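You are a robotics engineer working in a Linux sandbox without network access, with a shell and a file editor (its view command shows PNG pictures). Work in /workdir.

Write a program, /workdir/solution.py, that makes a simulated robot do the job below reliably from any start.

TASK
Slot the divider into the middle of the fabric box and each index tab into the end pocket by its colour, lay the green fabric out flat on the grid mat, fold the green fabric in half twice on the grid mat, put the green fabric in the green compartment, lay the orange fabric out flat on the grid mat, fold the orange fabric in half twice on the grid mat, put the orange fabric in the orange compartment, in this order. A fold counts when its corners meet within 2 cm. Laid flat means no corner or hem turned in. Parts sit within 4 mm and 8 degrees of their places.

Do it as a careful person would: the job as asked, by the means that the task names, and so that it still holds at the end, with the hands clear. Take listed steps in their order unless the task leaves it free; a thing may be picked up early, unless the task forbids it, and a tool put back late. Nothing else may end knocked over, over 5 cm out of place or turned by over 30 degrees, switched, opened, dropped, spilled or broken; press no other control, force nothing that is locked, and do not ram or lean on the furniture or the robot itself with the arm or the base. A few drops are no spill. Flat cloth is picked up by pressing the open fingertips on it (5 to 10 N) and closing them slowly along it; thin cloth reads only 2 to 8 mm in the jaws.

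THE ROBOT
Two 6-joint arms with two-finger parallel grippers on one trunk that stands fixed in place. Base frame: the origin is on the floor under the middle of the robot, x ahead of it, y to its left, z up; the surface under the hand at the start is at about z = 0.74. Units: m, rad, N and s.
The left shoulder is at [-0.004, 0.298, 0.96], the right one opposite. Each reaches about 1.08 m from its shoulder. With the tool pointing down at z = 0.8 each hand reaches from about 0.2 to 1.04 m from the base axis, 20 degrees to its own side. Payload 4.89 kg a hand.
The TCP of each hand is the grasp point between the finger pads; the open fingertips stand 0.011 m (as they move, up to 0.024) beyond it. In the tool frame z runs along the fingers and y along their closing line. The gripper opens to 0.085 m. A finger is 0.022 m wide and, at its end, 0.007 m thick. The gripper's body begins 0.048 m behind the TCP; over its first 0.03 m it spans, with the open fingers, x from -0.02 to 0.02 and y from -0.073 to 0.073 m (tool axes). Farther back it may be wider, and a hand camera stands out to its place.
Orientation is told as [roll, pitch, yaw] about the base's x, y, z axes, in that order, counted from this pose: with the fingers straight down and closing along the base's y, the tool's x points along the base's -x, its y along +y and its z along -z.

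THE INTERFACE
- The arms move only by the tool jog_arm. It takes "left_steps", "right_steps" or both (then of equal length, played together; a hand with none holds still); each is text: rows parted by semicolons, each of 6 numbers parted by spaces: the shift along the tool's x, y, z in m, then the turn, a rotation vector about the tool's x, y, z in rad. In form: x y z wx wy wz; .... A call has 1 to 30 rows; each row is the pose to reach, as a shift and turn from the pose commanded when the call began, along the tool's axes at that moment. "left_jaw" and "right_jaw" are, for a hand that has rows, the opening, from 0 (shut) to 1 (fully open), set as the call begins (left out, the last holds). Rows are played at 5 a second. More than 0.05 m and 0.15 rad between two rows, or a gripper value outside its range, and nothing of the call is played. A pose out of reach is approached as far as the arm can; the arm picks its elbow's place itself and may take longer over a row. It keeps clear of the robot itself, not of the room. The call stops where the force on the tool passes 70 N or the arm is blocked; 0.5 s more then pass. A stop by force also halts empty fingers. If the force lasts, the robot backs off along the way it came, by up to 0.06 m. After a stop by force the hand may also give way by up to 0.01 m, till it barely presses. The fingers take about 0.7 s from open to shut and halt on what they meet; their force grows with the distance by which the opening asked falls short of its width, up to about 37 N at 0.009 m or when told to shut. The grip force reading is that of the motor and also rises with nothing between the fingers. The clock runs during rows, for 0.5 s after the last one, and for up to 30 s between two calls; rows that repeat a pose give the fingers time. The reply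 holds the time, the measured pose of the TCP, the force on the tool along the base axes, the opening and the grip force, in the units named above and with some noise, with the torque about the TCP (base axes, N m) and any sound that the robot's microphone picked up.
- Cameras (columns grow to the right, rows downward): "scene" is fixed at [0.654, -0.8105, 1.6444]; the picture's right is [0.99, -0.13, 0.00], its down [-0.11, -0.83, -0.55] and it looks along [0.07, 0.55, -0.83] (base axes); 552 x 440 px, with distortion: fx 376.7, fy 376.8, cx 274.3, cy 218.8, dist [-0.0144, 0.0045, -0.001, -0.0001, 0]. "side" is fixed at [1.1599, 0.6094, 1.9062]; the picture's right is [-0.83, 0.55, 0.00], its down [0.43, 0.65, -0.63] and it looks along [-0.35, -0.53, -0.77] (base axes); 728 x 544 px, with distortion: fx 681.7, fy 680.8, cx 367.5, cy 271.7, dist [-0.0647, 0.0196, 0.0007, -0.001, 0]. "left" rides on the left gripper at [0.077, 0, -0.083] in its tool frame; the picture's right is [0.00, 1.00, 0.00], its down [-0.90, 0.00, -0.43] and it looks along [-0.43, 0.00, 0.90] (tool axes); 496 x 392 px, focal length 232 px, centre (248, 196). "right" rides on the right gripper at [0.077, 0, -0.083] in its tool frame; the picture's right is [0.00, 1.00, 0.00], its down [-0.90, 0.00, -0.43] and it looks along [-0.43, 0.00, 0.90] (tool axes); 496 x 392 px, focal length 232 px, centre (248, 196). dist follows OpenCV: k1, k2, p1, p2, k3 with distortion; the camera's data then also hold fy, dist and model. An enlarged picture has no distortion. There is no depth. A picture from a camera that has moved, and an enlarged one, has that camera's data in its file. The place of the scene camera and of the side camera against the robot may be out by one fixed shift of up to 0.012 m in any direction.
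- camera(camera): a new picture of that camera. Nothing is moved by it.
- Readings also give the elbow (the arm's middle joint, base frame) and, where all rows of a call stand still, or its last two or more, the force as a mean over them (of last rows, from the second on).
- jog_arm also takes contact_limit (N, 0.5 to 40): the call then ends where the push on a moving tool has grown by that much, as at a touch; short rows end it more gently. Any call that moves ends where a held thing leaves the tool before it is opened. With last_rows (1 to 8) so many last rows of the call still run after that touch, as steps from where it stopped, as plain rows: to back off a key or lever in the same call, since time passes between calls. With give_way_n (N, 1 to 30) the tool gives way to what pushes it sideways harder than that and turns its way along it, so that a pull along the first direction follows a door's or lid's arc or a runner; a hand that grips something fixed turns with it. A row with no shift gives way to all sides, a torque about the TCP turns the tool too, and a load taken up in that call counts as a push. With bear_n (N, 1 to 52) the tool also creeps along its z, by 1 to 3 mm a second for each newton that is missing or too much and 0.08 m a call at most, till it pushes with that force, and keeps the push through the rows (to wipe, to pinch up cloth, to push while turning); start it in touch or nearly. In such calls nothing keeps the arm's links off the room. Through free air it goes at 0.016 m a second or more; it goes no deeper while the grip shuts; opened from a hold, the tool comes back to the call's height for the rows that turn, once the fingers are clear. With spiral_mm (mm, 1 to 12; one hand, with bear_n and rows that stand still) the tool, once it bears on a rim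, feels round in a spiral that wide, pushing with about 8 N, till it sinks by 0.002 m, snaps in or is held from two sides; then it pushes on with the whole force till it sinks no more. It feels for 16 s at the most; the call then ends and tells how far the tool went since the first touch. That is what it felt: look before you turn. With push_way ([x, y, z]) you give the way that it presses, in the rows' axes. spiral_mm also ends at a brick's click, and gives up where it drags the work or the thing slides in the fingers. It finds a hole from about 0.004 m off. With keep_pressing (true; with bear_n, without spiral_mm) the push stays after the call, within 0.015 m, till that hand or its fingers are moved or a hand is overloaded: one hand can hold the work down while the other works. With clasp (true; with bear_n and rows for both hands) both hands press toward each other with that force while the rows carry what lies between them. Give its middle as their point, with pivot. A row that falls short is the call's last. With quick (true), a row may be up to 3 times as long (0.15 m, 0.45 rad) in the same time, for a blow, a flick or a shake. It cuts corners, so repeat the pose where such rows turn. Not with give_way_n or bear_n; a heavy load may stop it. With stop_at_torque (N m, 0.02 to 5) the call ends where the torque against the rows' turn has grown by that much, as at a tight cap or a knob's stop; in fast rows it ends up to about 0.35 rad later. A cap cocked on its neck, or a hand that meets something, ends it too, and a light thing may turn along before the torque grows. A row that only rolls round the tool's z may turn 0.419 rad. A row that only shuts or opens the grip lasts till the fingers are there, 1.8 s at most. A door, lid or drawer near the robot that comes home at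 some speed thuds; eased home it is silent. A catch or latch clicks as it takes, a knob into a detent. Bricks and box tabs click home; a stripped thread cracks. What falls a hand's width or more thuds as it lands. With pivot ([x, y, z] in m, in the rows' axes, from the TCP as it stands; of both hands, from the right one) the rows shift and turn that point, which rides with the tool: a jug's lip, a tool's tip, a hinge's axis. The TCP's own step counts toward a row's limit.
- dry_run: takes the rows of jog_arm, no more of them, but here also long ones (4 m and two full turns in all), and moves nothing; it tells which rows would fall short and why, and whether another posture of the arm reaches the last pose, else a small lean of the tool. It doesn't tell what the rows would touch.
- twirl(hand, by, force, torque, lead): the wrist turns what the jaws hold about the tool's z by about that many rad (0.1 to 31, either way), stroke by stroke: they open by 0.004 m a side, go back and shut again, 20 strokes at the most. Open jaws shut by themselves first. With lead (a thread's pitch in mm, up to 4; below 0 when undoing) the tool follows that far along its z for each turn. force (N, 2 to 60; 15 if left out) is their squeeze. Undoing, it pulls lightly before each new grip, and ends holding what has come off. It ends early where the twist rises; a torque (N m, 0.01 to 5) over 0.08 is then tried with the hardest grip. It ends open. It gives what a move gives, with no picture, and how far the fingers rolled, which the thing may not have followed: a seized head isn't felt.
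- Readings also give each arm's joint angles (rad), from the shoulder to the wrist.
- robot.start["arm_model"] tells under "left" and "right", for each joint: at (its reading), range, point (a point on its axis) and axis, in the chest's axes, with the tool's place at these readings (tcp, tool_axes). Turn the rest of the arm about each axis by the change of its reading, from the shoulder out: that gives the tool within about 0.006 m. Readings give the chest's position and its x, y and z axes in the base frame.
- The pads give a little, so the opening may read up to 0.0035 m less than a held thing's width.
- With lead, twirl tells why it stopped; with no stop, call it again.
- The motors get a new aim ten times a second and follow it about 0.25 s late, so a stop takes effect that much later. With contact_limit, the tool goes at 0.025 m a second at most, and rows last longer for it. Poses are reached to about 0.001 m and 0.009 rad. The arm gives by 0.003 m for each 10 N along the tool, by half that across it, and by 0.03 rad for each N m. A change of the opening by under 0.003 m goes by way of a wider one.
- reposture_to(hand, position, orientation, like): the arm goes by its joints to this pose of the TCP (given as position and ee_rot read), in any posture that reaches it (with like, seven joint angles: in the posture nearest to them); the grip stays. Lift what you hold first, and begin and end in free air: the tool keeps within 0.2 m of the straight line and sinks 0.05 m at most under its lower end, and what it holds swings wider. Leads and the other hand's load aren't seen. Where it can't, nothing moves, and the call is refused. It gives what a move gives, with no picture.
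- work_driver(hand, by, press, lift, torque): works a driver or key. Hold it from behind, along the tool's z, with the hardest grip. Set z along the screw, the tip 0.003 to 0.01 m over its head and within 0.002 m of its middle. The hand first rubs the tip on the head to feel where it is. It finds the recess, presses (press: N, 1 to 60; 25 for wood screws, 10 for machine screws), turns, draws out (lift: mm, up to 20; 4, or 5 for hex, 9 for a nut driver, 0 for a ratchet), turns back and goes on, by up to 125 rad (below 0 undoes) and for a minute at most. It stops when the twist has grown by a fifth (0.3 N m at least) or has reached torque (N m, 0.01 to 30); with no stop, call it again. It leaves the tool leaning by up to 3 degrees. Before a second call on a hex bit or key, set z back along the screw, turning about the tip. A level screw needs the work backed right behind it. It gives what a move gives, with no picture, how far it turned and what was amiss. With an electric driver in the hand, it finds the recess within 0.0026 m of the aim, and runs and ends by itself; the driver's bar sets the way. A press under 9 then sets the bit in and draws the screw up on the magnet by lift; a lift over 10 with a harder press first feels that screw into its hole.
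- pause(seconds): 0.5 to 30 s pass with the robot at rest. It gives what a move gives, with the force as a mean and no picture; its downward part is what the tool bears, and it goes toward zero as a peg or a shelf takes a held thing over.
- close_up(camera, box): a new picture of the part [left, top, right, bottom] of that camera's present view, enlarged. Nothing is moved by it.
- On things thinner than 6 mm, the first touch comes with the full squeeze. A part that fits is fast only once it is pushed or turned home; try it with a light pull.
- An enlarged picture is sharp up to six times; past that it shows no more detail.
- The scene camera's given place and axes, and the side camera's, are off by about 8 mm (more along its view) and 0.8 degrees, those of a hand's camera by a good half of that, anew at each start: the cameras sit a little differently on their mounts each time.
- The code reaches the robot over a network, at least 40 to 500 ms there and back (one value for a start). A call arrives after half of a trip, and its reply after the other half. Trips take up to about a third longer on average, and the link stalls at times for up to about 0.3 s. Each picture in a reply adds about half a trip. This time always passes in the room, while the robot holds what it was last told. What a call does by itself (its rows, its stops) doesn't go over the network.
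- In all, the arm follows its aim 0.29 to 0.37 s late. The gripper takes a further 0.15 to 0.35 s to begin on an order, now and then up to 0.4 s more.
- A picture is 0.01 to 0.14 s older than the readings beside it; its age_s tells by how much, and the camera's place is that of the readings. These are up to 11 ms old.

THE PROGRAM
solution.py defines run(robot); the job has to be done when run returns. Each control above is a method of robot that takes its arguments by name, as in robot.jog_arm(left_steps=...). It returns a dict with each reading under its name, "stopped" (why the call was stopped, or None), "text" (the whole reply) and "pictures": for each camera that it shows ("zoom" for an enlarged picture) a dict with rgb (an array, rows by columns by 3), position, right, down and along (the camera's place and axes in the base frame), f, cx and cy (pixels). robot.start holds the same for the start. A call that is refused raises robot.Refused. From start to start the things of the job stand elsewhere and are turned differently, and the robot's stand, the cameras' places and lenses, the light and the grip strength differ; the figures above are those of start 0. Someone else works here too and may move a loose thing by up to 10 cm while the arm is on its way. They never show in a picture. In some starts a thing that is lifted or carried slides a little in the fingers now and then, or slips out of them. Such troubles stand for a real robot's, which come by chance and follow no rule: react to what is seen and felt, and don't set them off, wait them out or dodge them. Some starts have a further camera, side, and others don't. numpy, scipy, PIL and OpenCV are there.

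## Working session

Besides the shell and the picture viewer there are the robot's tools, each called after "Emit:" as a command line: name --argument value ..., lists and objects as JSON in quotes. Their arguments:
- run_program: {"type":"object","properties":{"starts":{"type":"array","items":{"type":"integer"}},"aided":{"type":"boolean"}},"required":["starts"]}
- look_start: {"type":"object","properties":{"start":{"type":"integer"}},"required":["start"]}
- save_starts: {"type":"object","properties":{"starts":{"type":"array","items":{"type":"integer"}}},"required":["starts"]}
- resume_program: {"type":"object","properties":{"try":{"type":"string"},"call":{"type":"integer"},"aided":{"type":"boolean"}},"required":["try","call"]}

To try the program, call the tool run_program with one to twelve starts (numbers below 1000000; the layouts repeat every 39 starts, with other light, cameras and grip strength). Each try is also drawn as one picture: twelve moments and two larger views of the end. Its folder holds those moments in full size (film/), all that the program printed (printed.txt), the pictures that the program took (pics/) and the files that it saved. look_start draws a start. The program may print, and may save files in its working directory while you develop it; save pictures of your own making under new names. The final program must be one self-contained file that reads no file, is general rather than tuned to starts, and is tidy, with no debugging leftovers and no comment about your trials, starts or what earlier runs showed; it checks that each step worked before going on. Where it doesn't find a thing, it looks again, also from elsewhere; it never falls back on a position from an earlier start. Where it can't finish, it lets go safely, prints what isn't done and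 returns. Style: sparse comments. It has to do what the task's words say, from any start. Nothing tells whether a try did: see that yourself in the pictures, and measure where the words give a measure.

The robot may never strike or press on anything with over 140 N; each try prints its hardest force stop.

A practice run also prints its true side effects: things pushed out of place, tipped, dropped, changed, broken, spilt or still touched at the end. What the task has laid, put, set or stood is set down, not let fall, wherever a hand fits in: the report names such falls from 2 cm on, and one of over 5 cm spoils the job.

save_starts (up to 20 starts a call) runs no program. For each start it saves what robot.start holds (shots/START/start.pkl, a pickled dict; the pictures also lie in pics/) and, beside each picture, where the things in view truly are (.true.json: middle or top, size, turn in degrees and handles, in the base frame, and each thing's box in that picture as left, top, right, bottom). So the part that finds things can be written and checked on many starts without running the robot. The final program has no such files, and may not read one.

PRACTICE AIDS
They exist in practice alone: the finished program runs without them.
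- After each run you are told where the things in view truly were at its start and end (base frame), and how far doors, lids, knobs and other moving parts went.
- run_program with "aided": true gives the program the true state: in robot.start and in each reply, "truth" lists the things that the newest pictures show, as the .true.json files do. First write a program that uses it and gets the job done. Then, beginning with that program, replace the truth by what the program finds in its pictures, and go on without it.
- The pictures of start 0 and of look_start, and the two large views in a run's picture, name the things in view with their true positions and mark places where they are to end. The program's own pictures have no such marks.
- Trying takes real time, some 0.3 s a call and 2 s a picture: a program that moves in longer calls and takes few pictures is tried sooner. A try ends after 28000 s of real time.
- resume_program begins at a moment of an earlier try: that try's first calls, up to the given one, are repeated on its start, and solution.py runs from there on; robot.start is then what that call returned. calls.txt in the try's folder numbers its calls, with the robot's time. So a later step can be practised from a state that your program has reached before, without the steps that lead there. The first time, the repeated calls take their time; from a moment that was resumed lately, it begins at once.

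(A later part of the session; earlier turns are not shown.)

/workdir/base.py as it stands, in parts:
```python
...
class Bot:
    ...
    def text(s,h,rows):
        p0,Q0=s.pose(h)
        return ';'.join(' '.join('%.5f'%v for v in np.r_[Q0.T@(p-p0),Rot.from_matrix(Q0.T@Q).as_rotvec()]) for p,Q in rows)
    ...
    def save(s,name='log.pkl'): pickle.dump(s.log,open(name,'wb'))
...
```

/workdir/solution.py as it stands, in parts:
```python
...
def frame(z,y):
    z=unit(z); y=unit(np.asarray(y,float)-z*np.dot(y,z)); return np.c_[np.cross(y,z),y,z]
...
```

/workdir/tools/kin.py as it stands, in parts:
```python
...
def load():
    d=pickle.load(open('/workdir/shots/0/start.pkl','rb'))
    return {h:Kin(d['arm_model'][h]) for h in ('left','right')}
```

View /workdir/view/a.png

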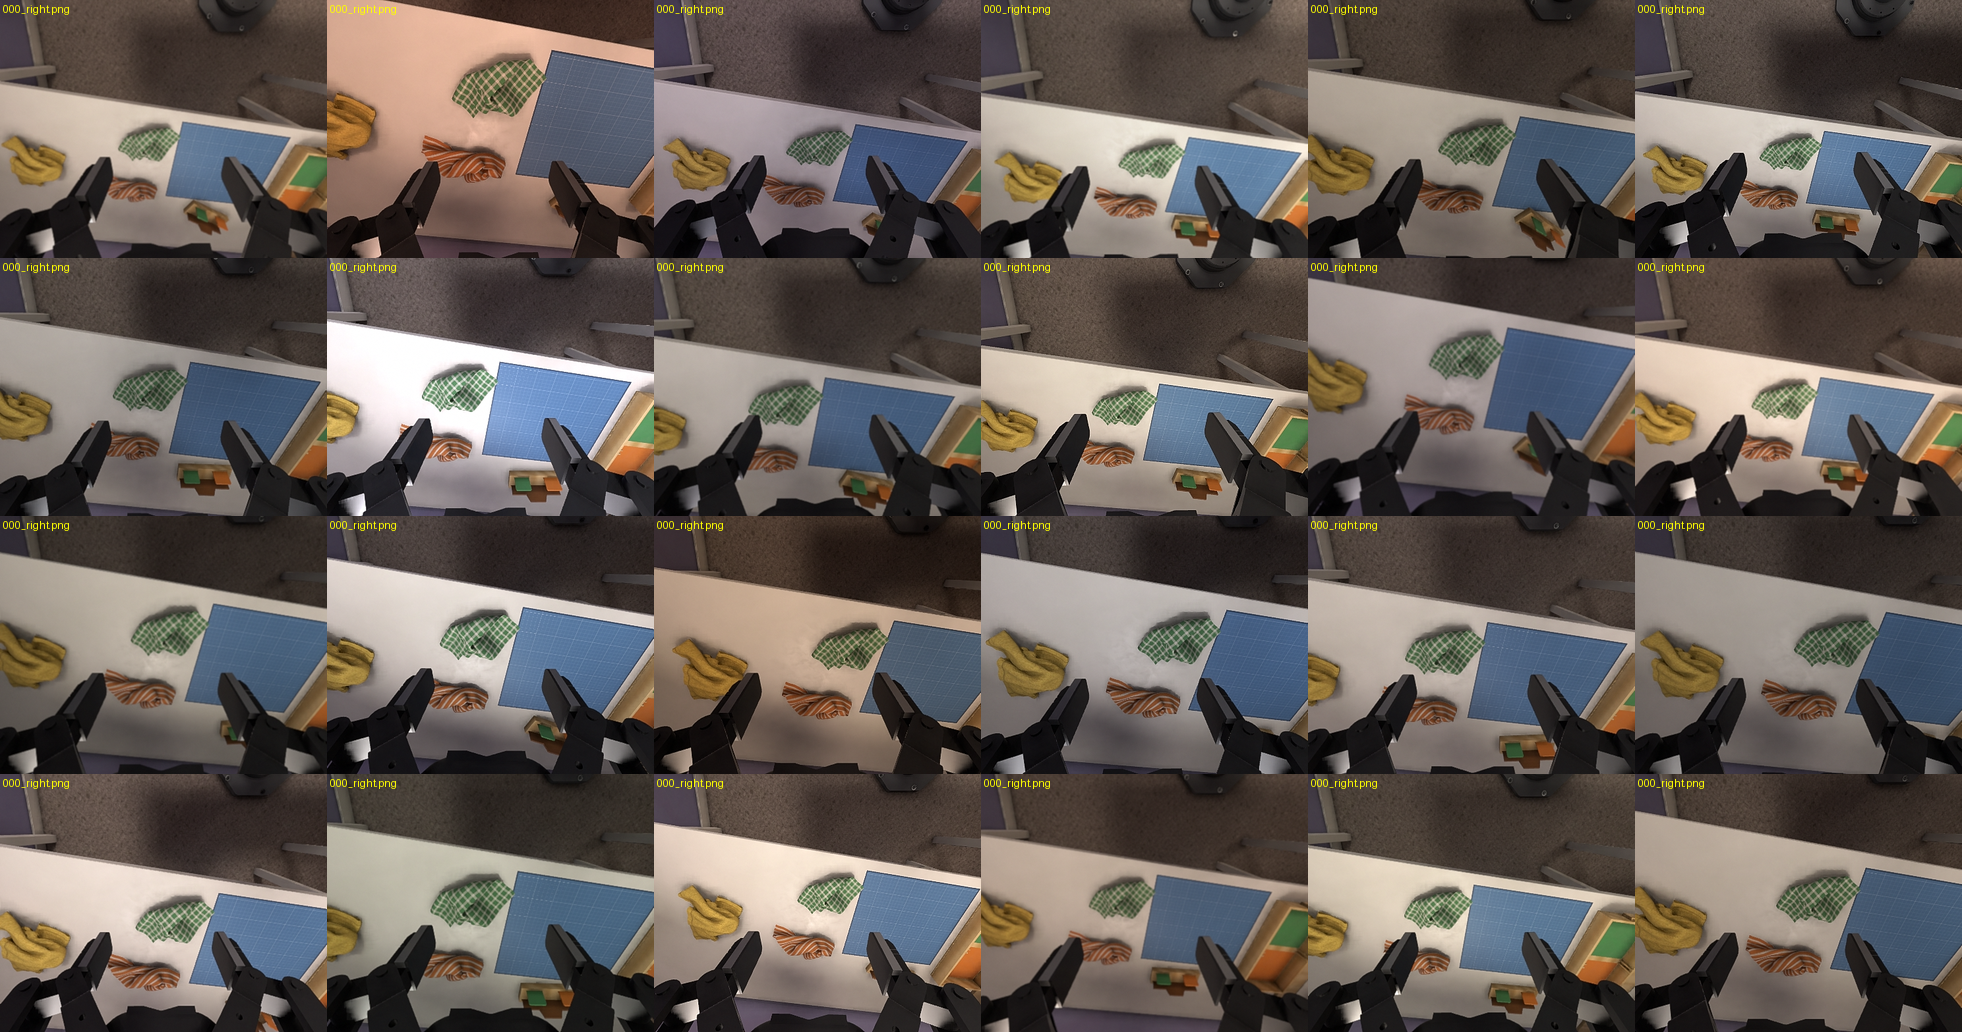

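```bash
cd /workdir && mkdir -p src && cat > src/00_core.py <<'EOF'
"""Fits the divider and index tabs into the fabric box, then spreads, folds and stows both fabrics."""
import itertools

import cv2
import numpy as np
from scipy import ndimage
from scipy.optimize import least_squares
from scipy.spatial.transform import Rotation

HANDS = ('left', 'right')
UP = np.array([0.0, 0.0, 1.0])
TOOL_DOWN = np.diag([-1.0, 1.0, -1.0])
FULL_OPEN = 0.085


class Trouble(Exception):
    """A step that did not work."""


# ---------------------------------------------------------------- geometry

def unit(v):
    v = np.asarray(v, float)
    return v / max(np.linalg.norm(v), 1e-12)


def norm(v):
    return float(np.linalg.norm(v))


def turn(v):
    return Rotation.from_rotvec(v).as_matrix()


def rotvec(R):
    return Rotation.from_matrix(R).as_rotvec()


def heading(angle):
    return np.array([np.cos(angle), np.sin(angle), 0.0])


def bearing(v):
    return float(np.arctan2(v[1], v[0]))


def wrap(angle, period=2 * np.pi):
    return (angle + period / 2) % period - period / 2


def at_height(p, z):
    return np.array([p[0], p[1], z])


def level(v):
    return unit(at_height(v, 0.0))


def tool_frame(fingers, closing):
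    z = unit(fingers)
    y = unit(np.asarray(closing, float) - z * np.dot(closing, z))
    return np.column_stack([np.cross(y, z), y, z])


def leaning(closing, lean=0.0):
    """Fingers down and closing along a level line, leant about it away from the camera's side."""
    return tool_frame(-UP, closing) @ turn([0.0, -lean, 0.0])


def flipped(R):
    return R @ np.diag([-1.0, -1.0, 1.0])


def eased(n):
    s = np.arange(1, n + 1) / n
    return s * s * (3 - 2 * s)


class Arm:
    """Kinematics of one arm, from the model in the start's readings."""
    JOINTS = [0, 1, 3, 4, 5, 6]

    def __init__(self, model, chest, axes):
        axes = np.array(axes, float)
        self.at = np.array(model['at'])[self.JOINTS]
        self.limits = np.array(model['range'])[self.JOINTS]
        self.points = np.array(model['point'])[self.JOINTS] @ axes + chest
        self.axes = np.array([unit(a) for a in np.array(model['axis'])[self.JOINTS] @ axes])
        self.tcp = np.array(model['tcp']) @ axes + chest
        self.R = (np.array(model['tool_axes']) @ axes).T
        self.base = self.points[0]

    def forward(self, q):
        R, t, points, axes = np.eye(3), np.zeros(3), [], []
        for point, axis, change in zip(self.points, self.axes, q - self.at):
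            points.append(R @ point + t)
            axes.append(R @ axis)
            Q = cv2.Rodrigues(axes[-1] * change)[0]
            R, t = Q @ R, Q @ (t - points[-1]) + points[-1]
        return R @ self.tcp + t, R @ self.R, np.array(points), np.array(axes)

    def solve(self, p, R):
        """Joint angles of the elbow-up posture for a pose, or None where there is none to spare."""
        q = self.at.copy()
        q[0] += self.axes[0][2] * wrap(bearing(p - self.base) - bearing(self.tcp - self.base))
        Q = self.forward(q)[1]
        q[5] += np.dot(self.forward(q)[3][5], Q[:, 2]) * np.arctan2(R[:, 1] @ -Q[:, 0], R[:, 1] @ Q[:, 1])
        for _ in range(40):
            x, Q, points, axes = self.forward(q)
            error = np.r_[p - x, 0.3 * cv2.Rodrigues(R @ Q.T)[0].ravel()]
            if norm(error) < 2e-4:
                q[5] = wrap(q[5])
                spare = np.minimum(q - self.limits[:, 0], self.limits[:, 1] - q)
                return q if spare.min() > 0.1 and q[2] > 0.25 else None
            J = np.vstack([np.cross(axes, x - points).T, 0.3 * axes.T])
            step = np.linalg.solve(J.T @ J + 1e-4 * np.eye(6), J.T @ error)
            q = q + step * min(1.0, 0.4 / np.abs(step).max())
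            q[:5] = np.clip(q[:5], self.limits[:5, 0], self.limits[:5, 1])
        return None

    def outward(self, p):
        return level(p - self.base)


# ---------------------------------------------------------------- motion

class Body:
    """The robot's readings and moves, in the base frame."""

    def __init__(self, robot):
        self.robot = robot
        self.now = start = robot.start
        self.arms = {h: Arm(start['arm_model'][h], start['chest position'], start['chest axes']) for h in HANDS}

    def pose(self, hand):
        R = Rotation.from_euler('xyz', self.now[hand + '_ee_rot']).as_matrix() @ TOOL_DOWN
        return np.array(self.now[hand + '_position']), R

    def joints(self, hand):
        return np.array(self.now[hand + '_joint angles'])[Arm.JOINTS]

    def width(self, hand):
        return self.now[hand + '_gripper_width']

    def force(self, hand):
        return np.array(self.now[hand + '_wrist_force'])

    def wait(self, seconds):
        self.now = self.robot.pause(seconds=seconds)

    def play(self, paths, jaws=None, **options):
        """Plays a list of poses for each hand; returns why it was stopped, if it was."""
        length = max(len(path) for path in paths.values())
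        for first in range(0, length, 30):
            for hand, path in paths.items():
                p0, R0 = self.pose(hand)
                part = [path[min(i, len(path) - 1)] for i in range(first, min(first + 30, length))]
                rows = [np.r_[R0.T @ (p - p0), rotvec(R0.T @ R)] for p, R in part]
                options[hand + '_steps'] = ';'.join(' '.join('%.5f' % v for v in row) for row in rows)
                if jaws and hand in jaws:
                    options[hand + '_jaw'] = float(np.clip(jaws[hand] / FULL_OPEN, 0, 1))
            self.now = self.robot.jog_arm(**options)
            if self.now['stopped']:
                return self.now['stopped']
        return None

    def follow(self, curves, speed=0.2, jaws=None, ease=False, **options):
        """Runs each hand along its curve, a function from 0..1 to a pose, in step with the other."""
        rows = 1.0
        for curve in curves.values():
            poses = [curve(s) for s in np.linspace(0, 1, 21)]
            for (p, R), (q, Q) in zip(poses, poses[1:]):
                rows = max(rows, 20 * norm(q - p) / (0.2 * speed), 20 * norm(rotvec(R.T @ Q)) / 0.135)
        n = int(np.ceil(rows * (1.5 if ease else 1)))
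        steps = eased(n) if ease else np.arange(1, n + 1) / n
        return self.play({h: [curve(s) for s in steps] for h, curve in curves.items()}, jaws, **options)

    def segment(self, hand, p, R=None):
        """A straight line to a pose; a large turn goes the way that the wrist's joints allow."""
        p0, R0 = self.pose(hand)
        p, R = np.asarray(p, float), R0 if R is None else R
        w = rotvec(R0.T @ R)
        goal = self.arms[hand].solve(p, R) if norm(w) > 0.5 else None
        if goal is None:
            return lambda s: (p0 + s * (p - p0), R0 @ turn(s * w))
        arm, q = self.arms[hand], self.joints(hand)
        slack = rotvec(arm.forward(q)[1].T @ R0)
        return lambda s: (p0 + s * (p - p0), arm.forward(q + s * (goal - q))[1] @ turn((1 - s) * slack))

    def move(self, hand, p, R=None, speed=0.22, jaw=None, **options):
        return self.follow({hand: self.segment(hand, p, R)}, speed, None if jaw is None else {hand: jaw}, **options)

    def move_both(self, goals, speed=0.22, jaws=None, **options):
        return self.follow({h: self.segment(h, *goal) for h, goal in goals.items()}, speed, jaws, **options)

    def stay(self, hands, rows=3, jaw=None, **options):
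        jaws = None if jaw is None else {h: jaw for h in hands}
        return self.play({h: [self.pose(h)] * rows for h in hands}, jaws, **options)

    def nearest_flip(self, hand, p, R):
        """Of the two equal grips, the one in reach that needs the least turning of the wrist."""
        options = [(Q, self.arms[hand].solve(p, Q)) for Q in (R, flipped(R))]
        options = [(abs(q[5] - self.joints(hand)[5]) + abs(q[5]), i, Q) for i, (Q, q) in enumerate(options) if q is not None]
        return min(options)[2] if options else None
EOF
cat > src/dev.py <<'EOF'


import os, pickle, time, sys
START=int(os.getcwd().split('start')[-1].split('_')[0]) if 'start' in os.getcwd() else 0
np.set_printoptions(precision=4,suppress=True,linewidth=200)
LOG=[]
def note(*a):
    with open('notes.txt','a') as f: print(*a,file=f)
def snap(b,cam,box=None,tag=''):
    r=b.robot.camera(camera=cam) if box is None else b.robot.close_up(camera=cam,box=[int(x) for x in box])
    p=list(r['pictures'].values())[0]
    LOG.append(dict(tag=tag,cam=cam,box=box,pic=p,read={k:v for k,v in b.now.items() if k not in('pictures','text')},truth=r.get('truth')))
    return p,r.get('truth')
def savelog(): pickle.dump(LOG,open('log.pkl','wb'))
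def thing(tr,name):
    for t in tr or []:
        if t['name']==name: return t
def show(b,h,tag=''):
    r=b.now; note(tag,'t',r['time'],r[h+'_position'],r[h+'_ee_rot'],'F',r[h+'_wrist_force'],'w',r[h+'_gripper_width'],r[h+'_gripper_force'],r['stopped'])
EOF
cat > body.py <<'EOF'
def pinch(b,h,xy,d,op=0.035):
    p=at_height(xy,0.81); R=b.nearest_flip(h,p,leaning(d))
    b.move(h,at_height(xy,0.87),R,jaw=op)
    b.move(h,at_height(xy,0.775),R)
    b.move(h,at_height(xy,0.745),R,contact_limit=3)
    b.stay([h],2,bear_n=7)
    b.stay([h],6,jaw=0,bear_n=7); show(b,h,'pinched')
    b.move(h,at_height(xy,0.84),R,speed=0.1); show(b,h,'up')
    return b.width(h)>0.0008
def turntable(b,H):
    h='right'
    out=b.arms['left'].outward(H)
    b.move(h,at_height(b.pose(h)[0],H[2]),speed=0.2,ease=True)
    b.move(h,H,leaning(heading(np.radians(90-80))),speed=0.15,ease=True)
    b.move('left',at_height(H-out*0.27,H[2]-0.17),tool_frame(out,np.cross(UP,out)*-1))
    for k in range(7):
        if k: b.move(h,H,leaning(heading(np.radians(10+30*k))),ease=True)
        b.wait(0.5)
        snap(b,'left',[100,0,400,260],'turn')
    snap(b,'right',None,'own')
    b.move('left',[0.45,0.25,1.1],TOOL_DOWN)
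def laydown(b,H):
    h='right'; R=b.pose(h)[1]
    b.move(h,[0.72,-0.16,1.10],R,ease=True)
    b.move(h,[0.69,-0.42,0.78],R,speed=0.12)
    b.move(h,[0.68,-0.48,0.772],R,speed=0.12)
    b.stay([h],3,jaw=0.04); b.move(h,[0.68,-0.48,0.86])
    b.move(h,[0.68,-0.3,1.06],TOOL_DOWN,jaw=0.085)
    return snap(b,h,[100,0,400,250],'laid')[1]
def run(robot):
    b=Body(robot); h='right'
    name='green fabric' if START%2==0 else 'orange fabric'
    b.move('left',[0.45,0.25,1.1],TOOL_DOWN)
    t=thing(snap(b,'scene')[1],name); C=np.array(t['corners']); M=np.array(t['centre'])
    k=[0,1,2,2,3,3][START%6]
    H=np.array([0.70,-0.27,1.25])
    for it in range(3):
        d=level(M-C[k])
        if not pinch(b,h,C[k]+d*0.013,d):
            b.move(h,[0.68,-0.4,1.06],TOOL_DOWN,jaw=0.085); t=thing(snap(b,h)[1],name); C=np.array(t['corners']); M=np.array(t['centre']); continue
        turntable(b,H)
        t=thing(laydown(b,H),name); C=np.array(t['corners']); M=np.array(t['centre']); k=np.argmax(C[:,1]); note(C)
    savelog()
EOF
cat src/00_core.py src/dev.py body.py > solution.py
```

```text
(no output)
```

Emit:
run_program --starts '[0,1,2,3,4,5]' --aided true

```text
start 0: the program ran to its end; ended at 230 s after 116 calls; force stops 0; side effects: none; picture: runs/005_start0/film.png
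truly, at the start (base frame, m): divider middle [0.939, -0.334, 0.779], turned -118.0 degrees; green index tab middle [0.877, -0.357, 0.774], turned -118.0 degrees; orange index tab middle [0.924, -0.269, 0.774], turned -118.0 degrees; green fabric middle [0.62, -0.487, 0.755]; grid mat top [0.725, -0.226, 0.74], turned -99.0 degrees; green compartment top [0.719, 0.069, 0.746], turned -99.0 degrees; orange fabric middle [0.807, -0.548, 0.756]; orange compartment top [0.891, 0.042, 0.746], turned -99.0 degrees; fabric box middle [0.805, 0.055, 0.765], turned -99.0 degrees
truly, at the end (base frame, m): divider middle [0.939, -0.334, 0.779], turned -118.0 degrees; green index tab middle [0.877, -0.357, 0.774], turned -118.0 degrees; orange index tab middle [0.924, -0.269, 0.774], turned -118.0 degrees; green fabric middle [0.717, -0.393, 0.748]; grid mat top [0.725, -0.226, 0.74], turned -99.0 degrees; green compartment top [0.719, 0.069, 0.746], turned -99.0 degrees; orange fabric middle [0.807, -0.548, 0.756]; orange compartment top [0.891, 0.042, 0.746], turned -99.0 degrees; hat bobble middle [0.576, 0.332, 0.749], turned -99.0 degrees; divider block middle [0.92, -0.323, 0.75], turned -118.0 degrees; doll bodice middle [0.655, 0.319, 0.758], turned -119.0 degrees; doll shoe middle [0.596, 0.419, 0.747], turned -129.0 degrees; striped doll stocking middle [0.677, 0.397, 0.758], turned -99.0 degrees

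start 1: the program ran to its end; ended at 184 s after 116 calls; force stops 0; side effects: none; picture: runs/005_start1/film.png
truly, at the start (base frame, m): divider middle [0.97, -0.267, 0.779], turned -123.0 degrees; green index tab middle [0.906, -0.285, 0.774], turned -123.0 degrees; orange index tab middle [0.96, -0.201, 0.774], turned -123.0 degrees; green fabric middle [0.62, -0.487, 0.755]; grid mat top [0.725, -0.226, 0.74], turned -99.0 degrees; green compartment top [0.719, 0.069, 0.746], turned -99.0 degrees; orange fabric middle [0.807, -0.548, 0.756]; orange compartment top [0.891, 0.042, 0.746], turned -99.0 degrees; fabric box middle [0.805, 0.055, 0.765], turned -99.0 degrees; doll bodice middle [0.655, 0.319, 0.758], turned -119.0 degrees; hat bobble middle [0.576, 0.332, 0.749], turned -99.0 degrees; doll hat middle [0.743, 0.3, 0.748], turned -99.0 degrees
truly, at the end (base frame, m): divider middle [0.97, -0.267, 0.779], turned -123.0 degrees; green index tab middle [0.906, -0.285, 0.774], turned -123.0 degrees; orange index tab middle [0.96, -0.201, 0.774], turned -123.0 degrees; green fabric middle [0.608, -0.491, 0.754]; grid mat top [0.725, -0.226, 0.74], turned -99.0 degrees; green compartment top [0.719, 0.069, 0.746], turned -99.0 degrees; orange fabric middle [0.703, -0.337, 0.748]; orange compartment top [0.891, 0.042, 0.746], turned -99.0 degrees; hat bobble middle [0.576, 0.332, 0.749], turned -99.0 degrees; doll bodice middle [0.655, 0.319, 0.758], turned -119.0 degrees; divider block middle [0.951, -0.255, 0.75], turned -123.0 degrees; doll shoe middle [0.596, 0.419, 0.747], turned -129.0 degrees; striped doll stocking middle [0.677, 0.397, 0.758], turned -99.0 degrees

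start 2: the program ran to its end; ended at 195 s after 116 calls; force stops 0; side effects: none; picture: runs/005_start2/film.png
truly, at the start (base frame, m): divider middle [1.008, -0.23, 0.779], turned -125.0 degrees; green index tab middle [0.943, -0.245, 0.774], turned -125.0 degrees; orange index tab middle [1.001, -0.164, 0.774], turned -125.0 degrees; green fabric middle [0.621, -0.487, 0.755]; grid mat top [0.725, -0.226, 0.74], turned -99.0 degrees; green compartment top [0.719, 0.069, 0.746], turned -99.0 degrees; orange fabric middle [0.807, -0.548, 0.756]; orange compartment top [0.891, 0.042, 0.746], turned -99.0 degrees; fabric box middle [0.805, 0.055, 0.765], turned -99.0 degrees; yellow doll t-shirt middle [0.694, -0.855, 0.761]; doll bodice middle [0.655, 0.319, 0.758], turned -119.0 degrees
truly, at the end (base frame, m): divider middle [1.008, -0.23, 0.779], turned -125.0 degrees; green index tab middle [0.943, -0.245, 0.774], turned -125.0 degrees; orange index tab middle [1.001, -0.164, 0.774], turned -125.0 degrees; green fabric middle [0.702, -0.403, 0.753]; grid mat top [0.725, -0.226, 0.74], turned -99.0 degrees; green compartment top [0.719, 0.069, 0.746], turned -99.0 degrees; orange fabric middle [0.807, -0.548, 0.756]; orange compartment top [0.891, 0.042, 0.746], turned -99.0 degrees; hat bobble middle [0.576, 0.332, 0.749], turned -99.0 degrees; doll bodice middle [0.655, 0.319, 0.758], turned -119.0 degrees; doll shoe middle [0.596, 0.419, 0.747], turned -129.0 degrees; striped doll stocking middle [0.677, 0.397, 0.758], turned -99.0 degrees; divider block middle [0.99, -0.217, 0.75], turned -125.0 degrees

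start 3: the program ran to its end; ended at 192 s after 116 calls; force stops 0; side effects: none; picture: runs/005_start3/film.png
truly, at the start (base frame, m): divider middle [1.013, -0.217, 0.779], turned -123.0 degrees; green index tab middle [0.949, -0.235, 0.774], turned -123.0 degrees; orange index tab middle [1.003, -0.151, 0.774], turned -123.0 degrees; green fabric middle [0.621, -0.487, 0.755]; grid mat top [0.725, -0.226, 0.74], turned -99.0 degrees; green compartment top [0.719, 0.069, 0.746], turned -99.0 degrees; orange fabric middle [0.807, -0.548, 0.756]; orange compartment top [0.891, 0.042, 0.746], turned -99.0 degrees; fabric box middle [0.805, 0.055, 0.765], turned -99.0 degrees; doll bodice middle [0.655, 0.319, 0.758], turned -119.0 degrees; doll hat middle [0.743, 0.3, 0.748], turned -99.0 degrees; hat bobble middle [0.576, 0.332, 0.749], turned -99.0 degrees; striped doll stocking middle [0.677, 0.397, 0.758], turned -99.0 degrees; doll flounce middle [0.761, 0.383, 0.747], turned -99.0 degrees; doll shoe middle [0.596, 0.419, 0.747], turned -129.0 degrees
truly, at the end (base frame, m): divider middle [1.013, -0.217, 0.779], turned -123.0 degrees; green index tab middle [0.949, -0.235, 0.774], turned -123.0 degrees; orange index tab middle [1.003, -0.151, 0.774], turned -123.0 degrees; green fabric middle [0.608, -0.491, 0.754]; grid mat top [0.725, -0.226, 0.74], turned -99.0 degrees; green compartment top [0.719, 0.069, 0.746], turned -99.0 degrees; orange fabric middle [0.7, -0.393, 0.752]; orange compartment top [0.891, 0.042, 0.746], turned -99.0 degrees; hat bobble middle [0.576, 0.332, 0.749], turned -99.0 degrees; doll bodice middle [0.655, 0.319, 0.758], turned -119.0 degrees; doll shoe middle [0.596, 0.419, 0.747], turned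 -129.0 degrees; striped doll stocking middle [0.677, 0.397, 0.758], turned -99.0 degrees

start 4: the program ran to its end; ended at 247 s after 116 calls; force stops 0; side effects: none; picture: runs/005_start4/film.png
truly, at the start (base frame, m): divider middle [0.938, -0.302, 0.779], turned -98.0 degrees; green index tab middle [0.887, -0.345, 0.774], turned -98.0 degrees; orange index tab middle [0.901, -0.246, 0.774], turned -98.0 degrees; green fabric middle [0.621, -0.487, 0.755]; grid mat top [0.725, -0.226, 0.74], turned -99.0 degrees; green compartment top [0.719, 0.069, 0.746], turned -99.0 degrees; orange fabric middle [0.807, -0.548, 0.756]; orange compartment top [0.891, 0.042, 0.746], turned -99.0 degrees; fabric box middle [0.805, 0.055, 0.765], turned -99.0 degrees; doll bodice middle [0.655, 0.319, 0.758], turned -119.0 degrees; hat bobble middle [0.576, 0.332, 0.749], turned -99.0 degrees; doll hat middle [0.743, 0.3, 0.748], turned -99.0 degrees
truly, at the end (base frame, m): divider middle [0.938, -0.302, 0.779], turned -98.0 degrees; green index tab middle [0.887, -0.345, 0.774], turned -98.0 degrees; orange index tab middle [0.901, -0.246, 0.774], turned -98.0 degrees; green fabric middle [0.706, -0.313, 0.747]; grid mat top [0.725, -0.226, 0.74], turned -99.0 degrees; green compartment top [0.719, 0.069, 0.746], turned -99.0 degrees; orange fabric middle [0.808, -0.547, 0.754]; orange compartment top [0.891, 0.042, 0.746], turned -99.0 degrees; hat bobble middle [0.576, 0.332, 0.749], turned -99.0 degrees; divider block middle [0.916, -0.299, 0.75], turned -98.0 degrees; doll bodice middle [0.655, 0.319, 0.758], turned -119.0 degrees; doll shoe middle [0.596, 0.419, 0.747], turned -129.0 degrees; striped doll stocking middle [0.677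, 0.397, 0.758], turned -99.0 degrees

start 5: the program ran to its end; ended at 196 s after 116 calls; force stops 0; side effects: none; picture: runs/005_start5/film.png
truly, at the start (base frame, m): divider middle [0.961, -0.268, 0.779], turned -131.0 degrees; green index tab middle [0.895, -0.277, 0.774], turned -131.0 degrees; orange index tab middle [0.961, -0.201, 0.774], turned -131.0 degrees; green fabric middle [0.621, -0.487, 0.755]; grid mat top [0.725, -0.226, 0.74], turned -99.0 degrees; green compartment top [0.719, 0.069, 0.746], turned -99.0 degrees; orange fabric middle [0.807, -0.548, 0.756]; orange compartment top [0.891, 0.042, 0.746], turned -99.0 degrees; fabric box middle [0.805, 0.055, 0.765], turned -99.0 degrees
truly, at the end (base frame, m): divider middle [0.961, -0.268, 0.779], turned -131.0 degrees; green index tab middle [0.895, -0.277, 0.774], turned -131.0 degrees; orange index tab middle [0.961, -0.201, 0.774], turned -131.0 degrees; green fabric middle [0.603, -0.497, 0.754]; grid mat top [0.725, -0.226, 0.74], turned -99.0 degrees; green compartment top [0.719, 0.069, 0.746], turned -99.0 degrees; orange fabric middle [0.708, -0.38, 0.749]; orange compartment top [0.891, 0.042, 0.746], turned -99.0 degrees; hat bobble middle [0.576, 0.332, 0.749], turned -99.0 degrees; doll bodice middle [0.655, 0.319, 0.758], turned -119.0 degrees; divider block middle [0.945, -0.254, 0.75], turned -131.0 degrees; doll shoe middle [0.596, 0.419, 0.747], turned -129.0 degrees; striped doll stocking middle [0.677, 0.397, 0.758], turned -99.0 degrees
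```

```bash
cd /workdir; ls -l --time-style=full-iso runs/005*/solution.py runs/005*/log.pkl | awk '{print $7,$9}'; grep -h "^up" runs/005*/notes.txt | awk '{print $(NF-2),$(NF-1),$NF}' | tr '\n' '|'
```

```text
19:29:09.215507566 runs/005_start0/log.pkl
19:15:13.083724108 runs/005_start0/solution.py
19:27:02.163503188 runs/005_start1/log.pkl
19:15:16.481237067 runs/005_start1/solution.py
19:27:23.735503931 runs/005_start2/log.pkl
19:15:12.399514070 runs/005_start2/solution.py
19:26:41.883502489 runs/005_start3/log.pkl
19:15:47.354899671 runs/005_start3/solution.py
19:27:47.919504765 runs/005_start4/log.pkl
19:15:48.394878538 runs/005_start4/solution.py
19:30:31.567510405 runs/005_start5/log.pkl
19:15:16.993016026 runs/005_start5/solution.py
0.0017 37.2 None|0.0016 36.6 None|0.0019 36.3 None|0.0017 37.7 None|0.0016 37.5 None|0.0015 37.3 None|0.0016 28.9 None|0.0015 28.7 None|0.0021 29.0 None|0.0015 31.2 None|0.0015 30.7 None|0.0013 30.8 None|0.0012 21.7 None|0.0021 21.9 None|0.001 21.9 None|0.0014 37.8 None|0.0014 38.4 None|0.002 13.1 None|
```

```bash
cd /workdir; cat > tools/logmont.py <<'EOF'
import sys,pickle,numpy as np
from PIL import Image, ImageDraw
def mont(ims,cols,w,h,out,labels=None):
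    W=Image.new('RGB',(w*cols,h*((len(ims)+cols-1)//cols)))
    for k,i in enumerate(ims):
        i=Image.fromarray(i); s=min(w/i.size[0],h/i.size[1]); i=i.resize((int(i.size[0]*s),int(i.size[1]*s)),Image.LANCZOS)
        if labels: ImageDraw.Draw(i).text((2,2),str(labels[k]),fill=(255,255,0))
        W.paste(i,(w*(k%cols),h*(k//cols)))
    W.save(out)
if __name__=='__main__':
    out,cols,w,h,tags=sys.argv[1],int(sys.argv[2]),int(sys.argv[3]),int(sys.argv[4]),sys.argv[5].split(',')
    ims=[];L=[]
    for r in sys.argv[6:]:
        for k,e in enumerate(pickle.load(open(r+'/log.pkl','rb'))):
            if tags==['all'] or e['tag'] in tags: ims.append(e['pic']['rgb']);L.append('%s %d %s'%(r.split('start')[-1],k,e['tag']))
    mont(ims,cols,w,h,out,L)
EOF
python3 tools/logmont.py view/a.png 9 222 195 turn,own,laid runs/005_start0 runs/005_start2 runs/005_start4;python3 tools/logmont.py view/b.png 9 222 195 turn,own,laid runs/005_start1 runs/005_start3 runs/005_start5; head -42 runs/005_start1/calls.txt | awk '{printf "%s %s|",$2,$4}'; ls -l --time-style=full-iso runs/005_start1/pics/*.png | awk '{print $7,$9}' | sed 's/runs.*pics.//;s/\.[0-9]* / /' | sed -n 5,16p | tr '\n' '|'
```

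```text
1.7 jog_arm|1.8 camera|4.8 jog_arm|6.0 jog_arm|7.4 jog_arm|8.5 jog_arm|11.1 jog_arm|12.6 jog_arm|16.5 jog_arm|21.0 jog_arm|25.6 jog_arm|26.7 pause|26.7 close_up|28.6 jog_arm|29.7 pause|29.7 close_up|31.7 jog_arm|32.7 pause|32.7 close_up|34.6 jog_arm|35.7 pause|35.7 close_up|37.6 jog_arm|38.7 pause|38.7 close_up|40.6 jog_arm|41.7 pause|41.7 close_up|43.6 jog_arm|44.7 pause|44.7 close_up|44.8 camera|50.1 jog_arm|52.2 jog_arm|56.5 jog_arm|57.7 jog_arm|59.6 jog_arm|60.8 jog_arm|64.1 jog_arm|64.1 close_up|65.8 jog_arm|67.1 jog_arm|00:00:00 002_scene.png|00:00:00 017_zoom.png|00:00:00 020_zoom.png|00:00:00 024_zoom.png|00:00:00 027_zoom.png|00:00:00 031_zoom.png|00:00:00 034_zoom.png|00:00:00 038_zoom.png|00:00:00 039_right.png|00:00:00 050_zoom.png|00:00:00 064_zoom.png|00:00:00 067_zoom.png|
```

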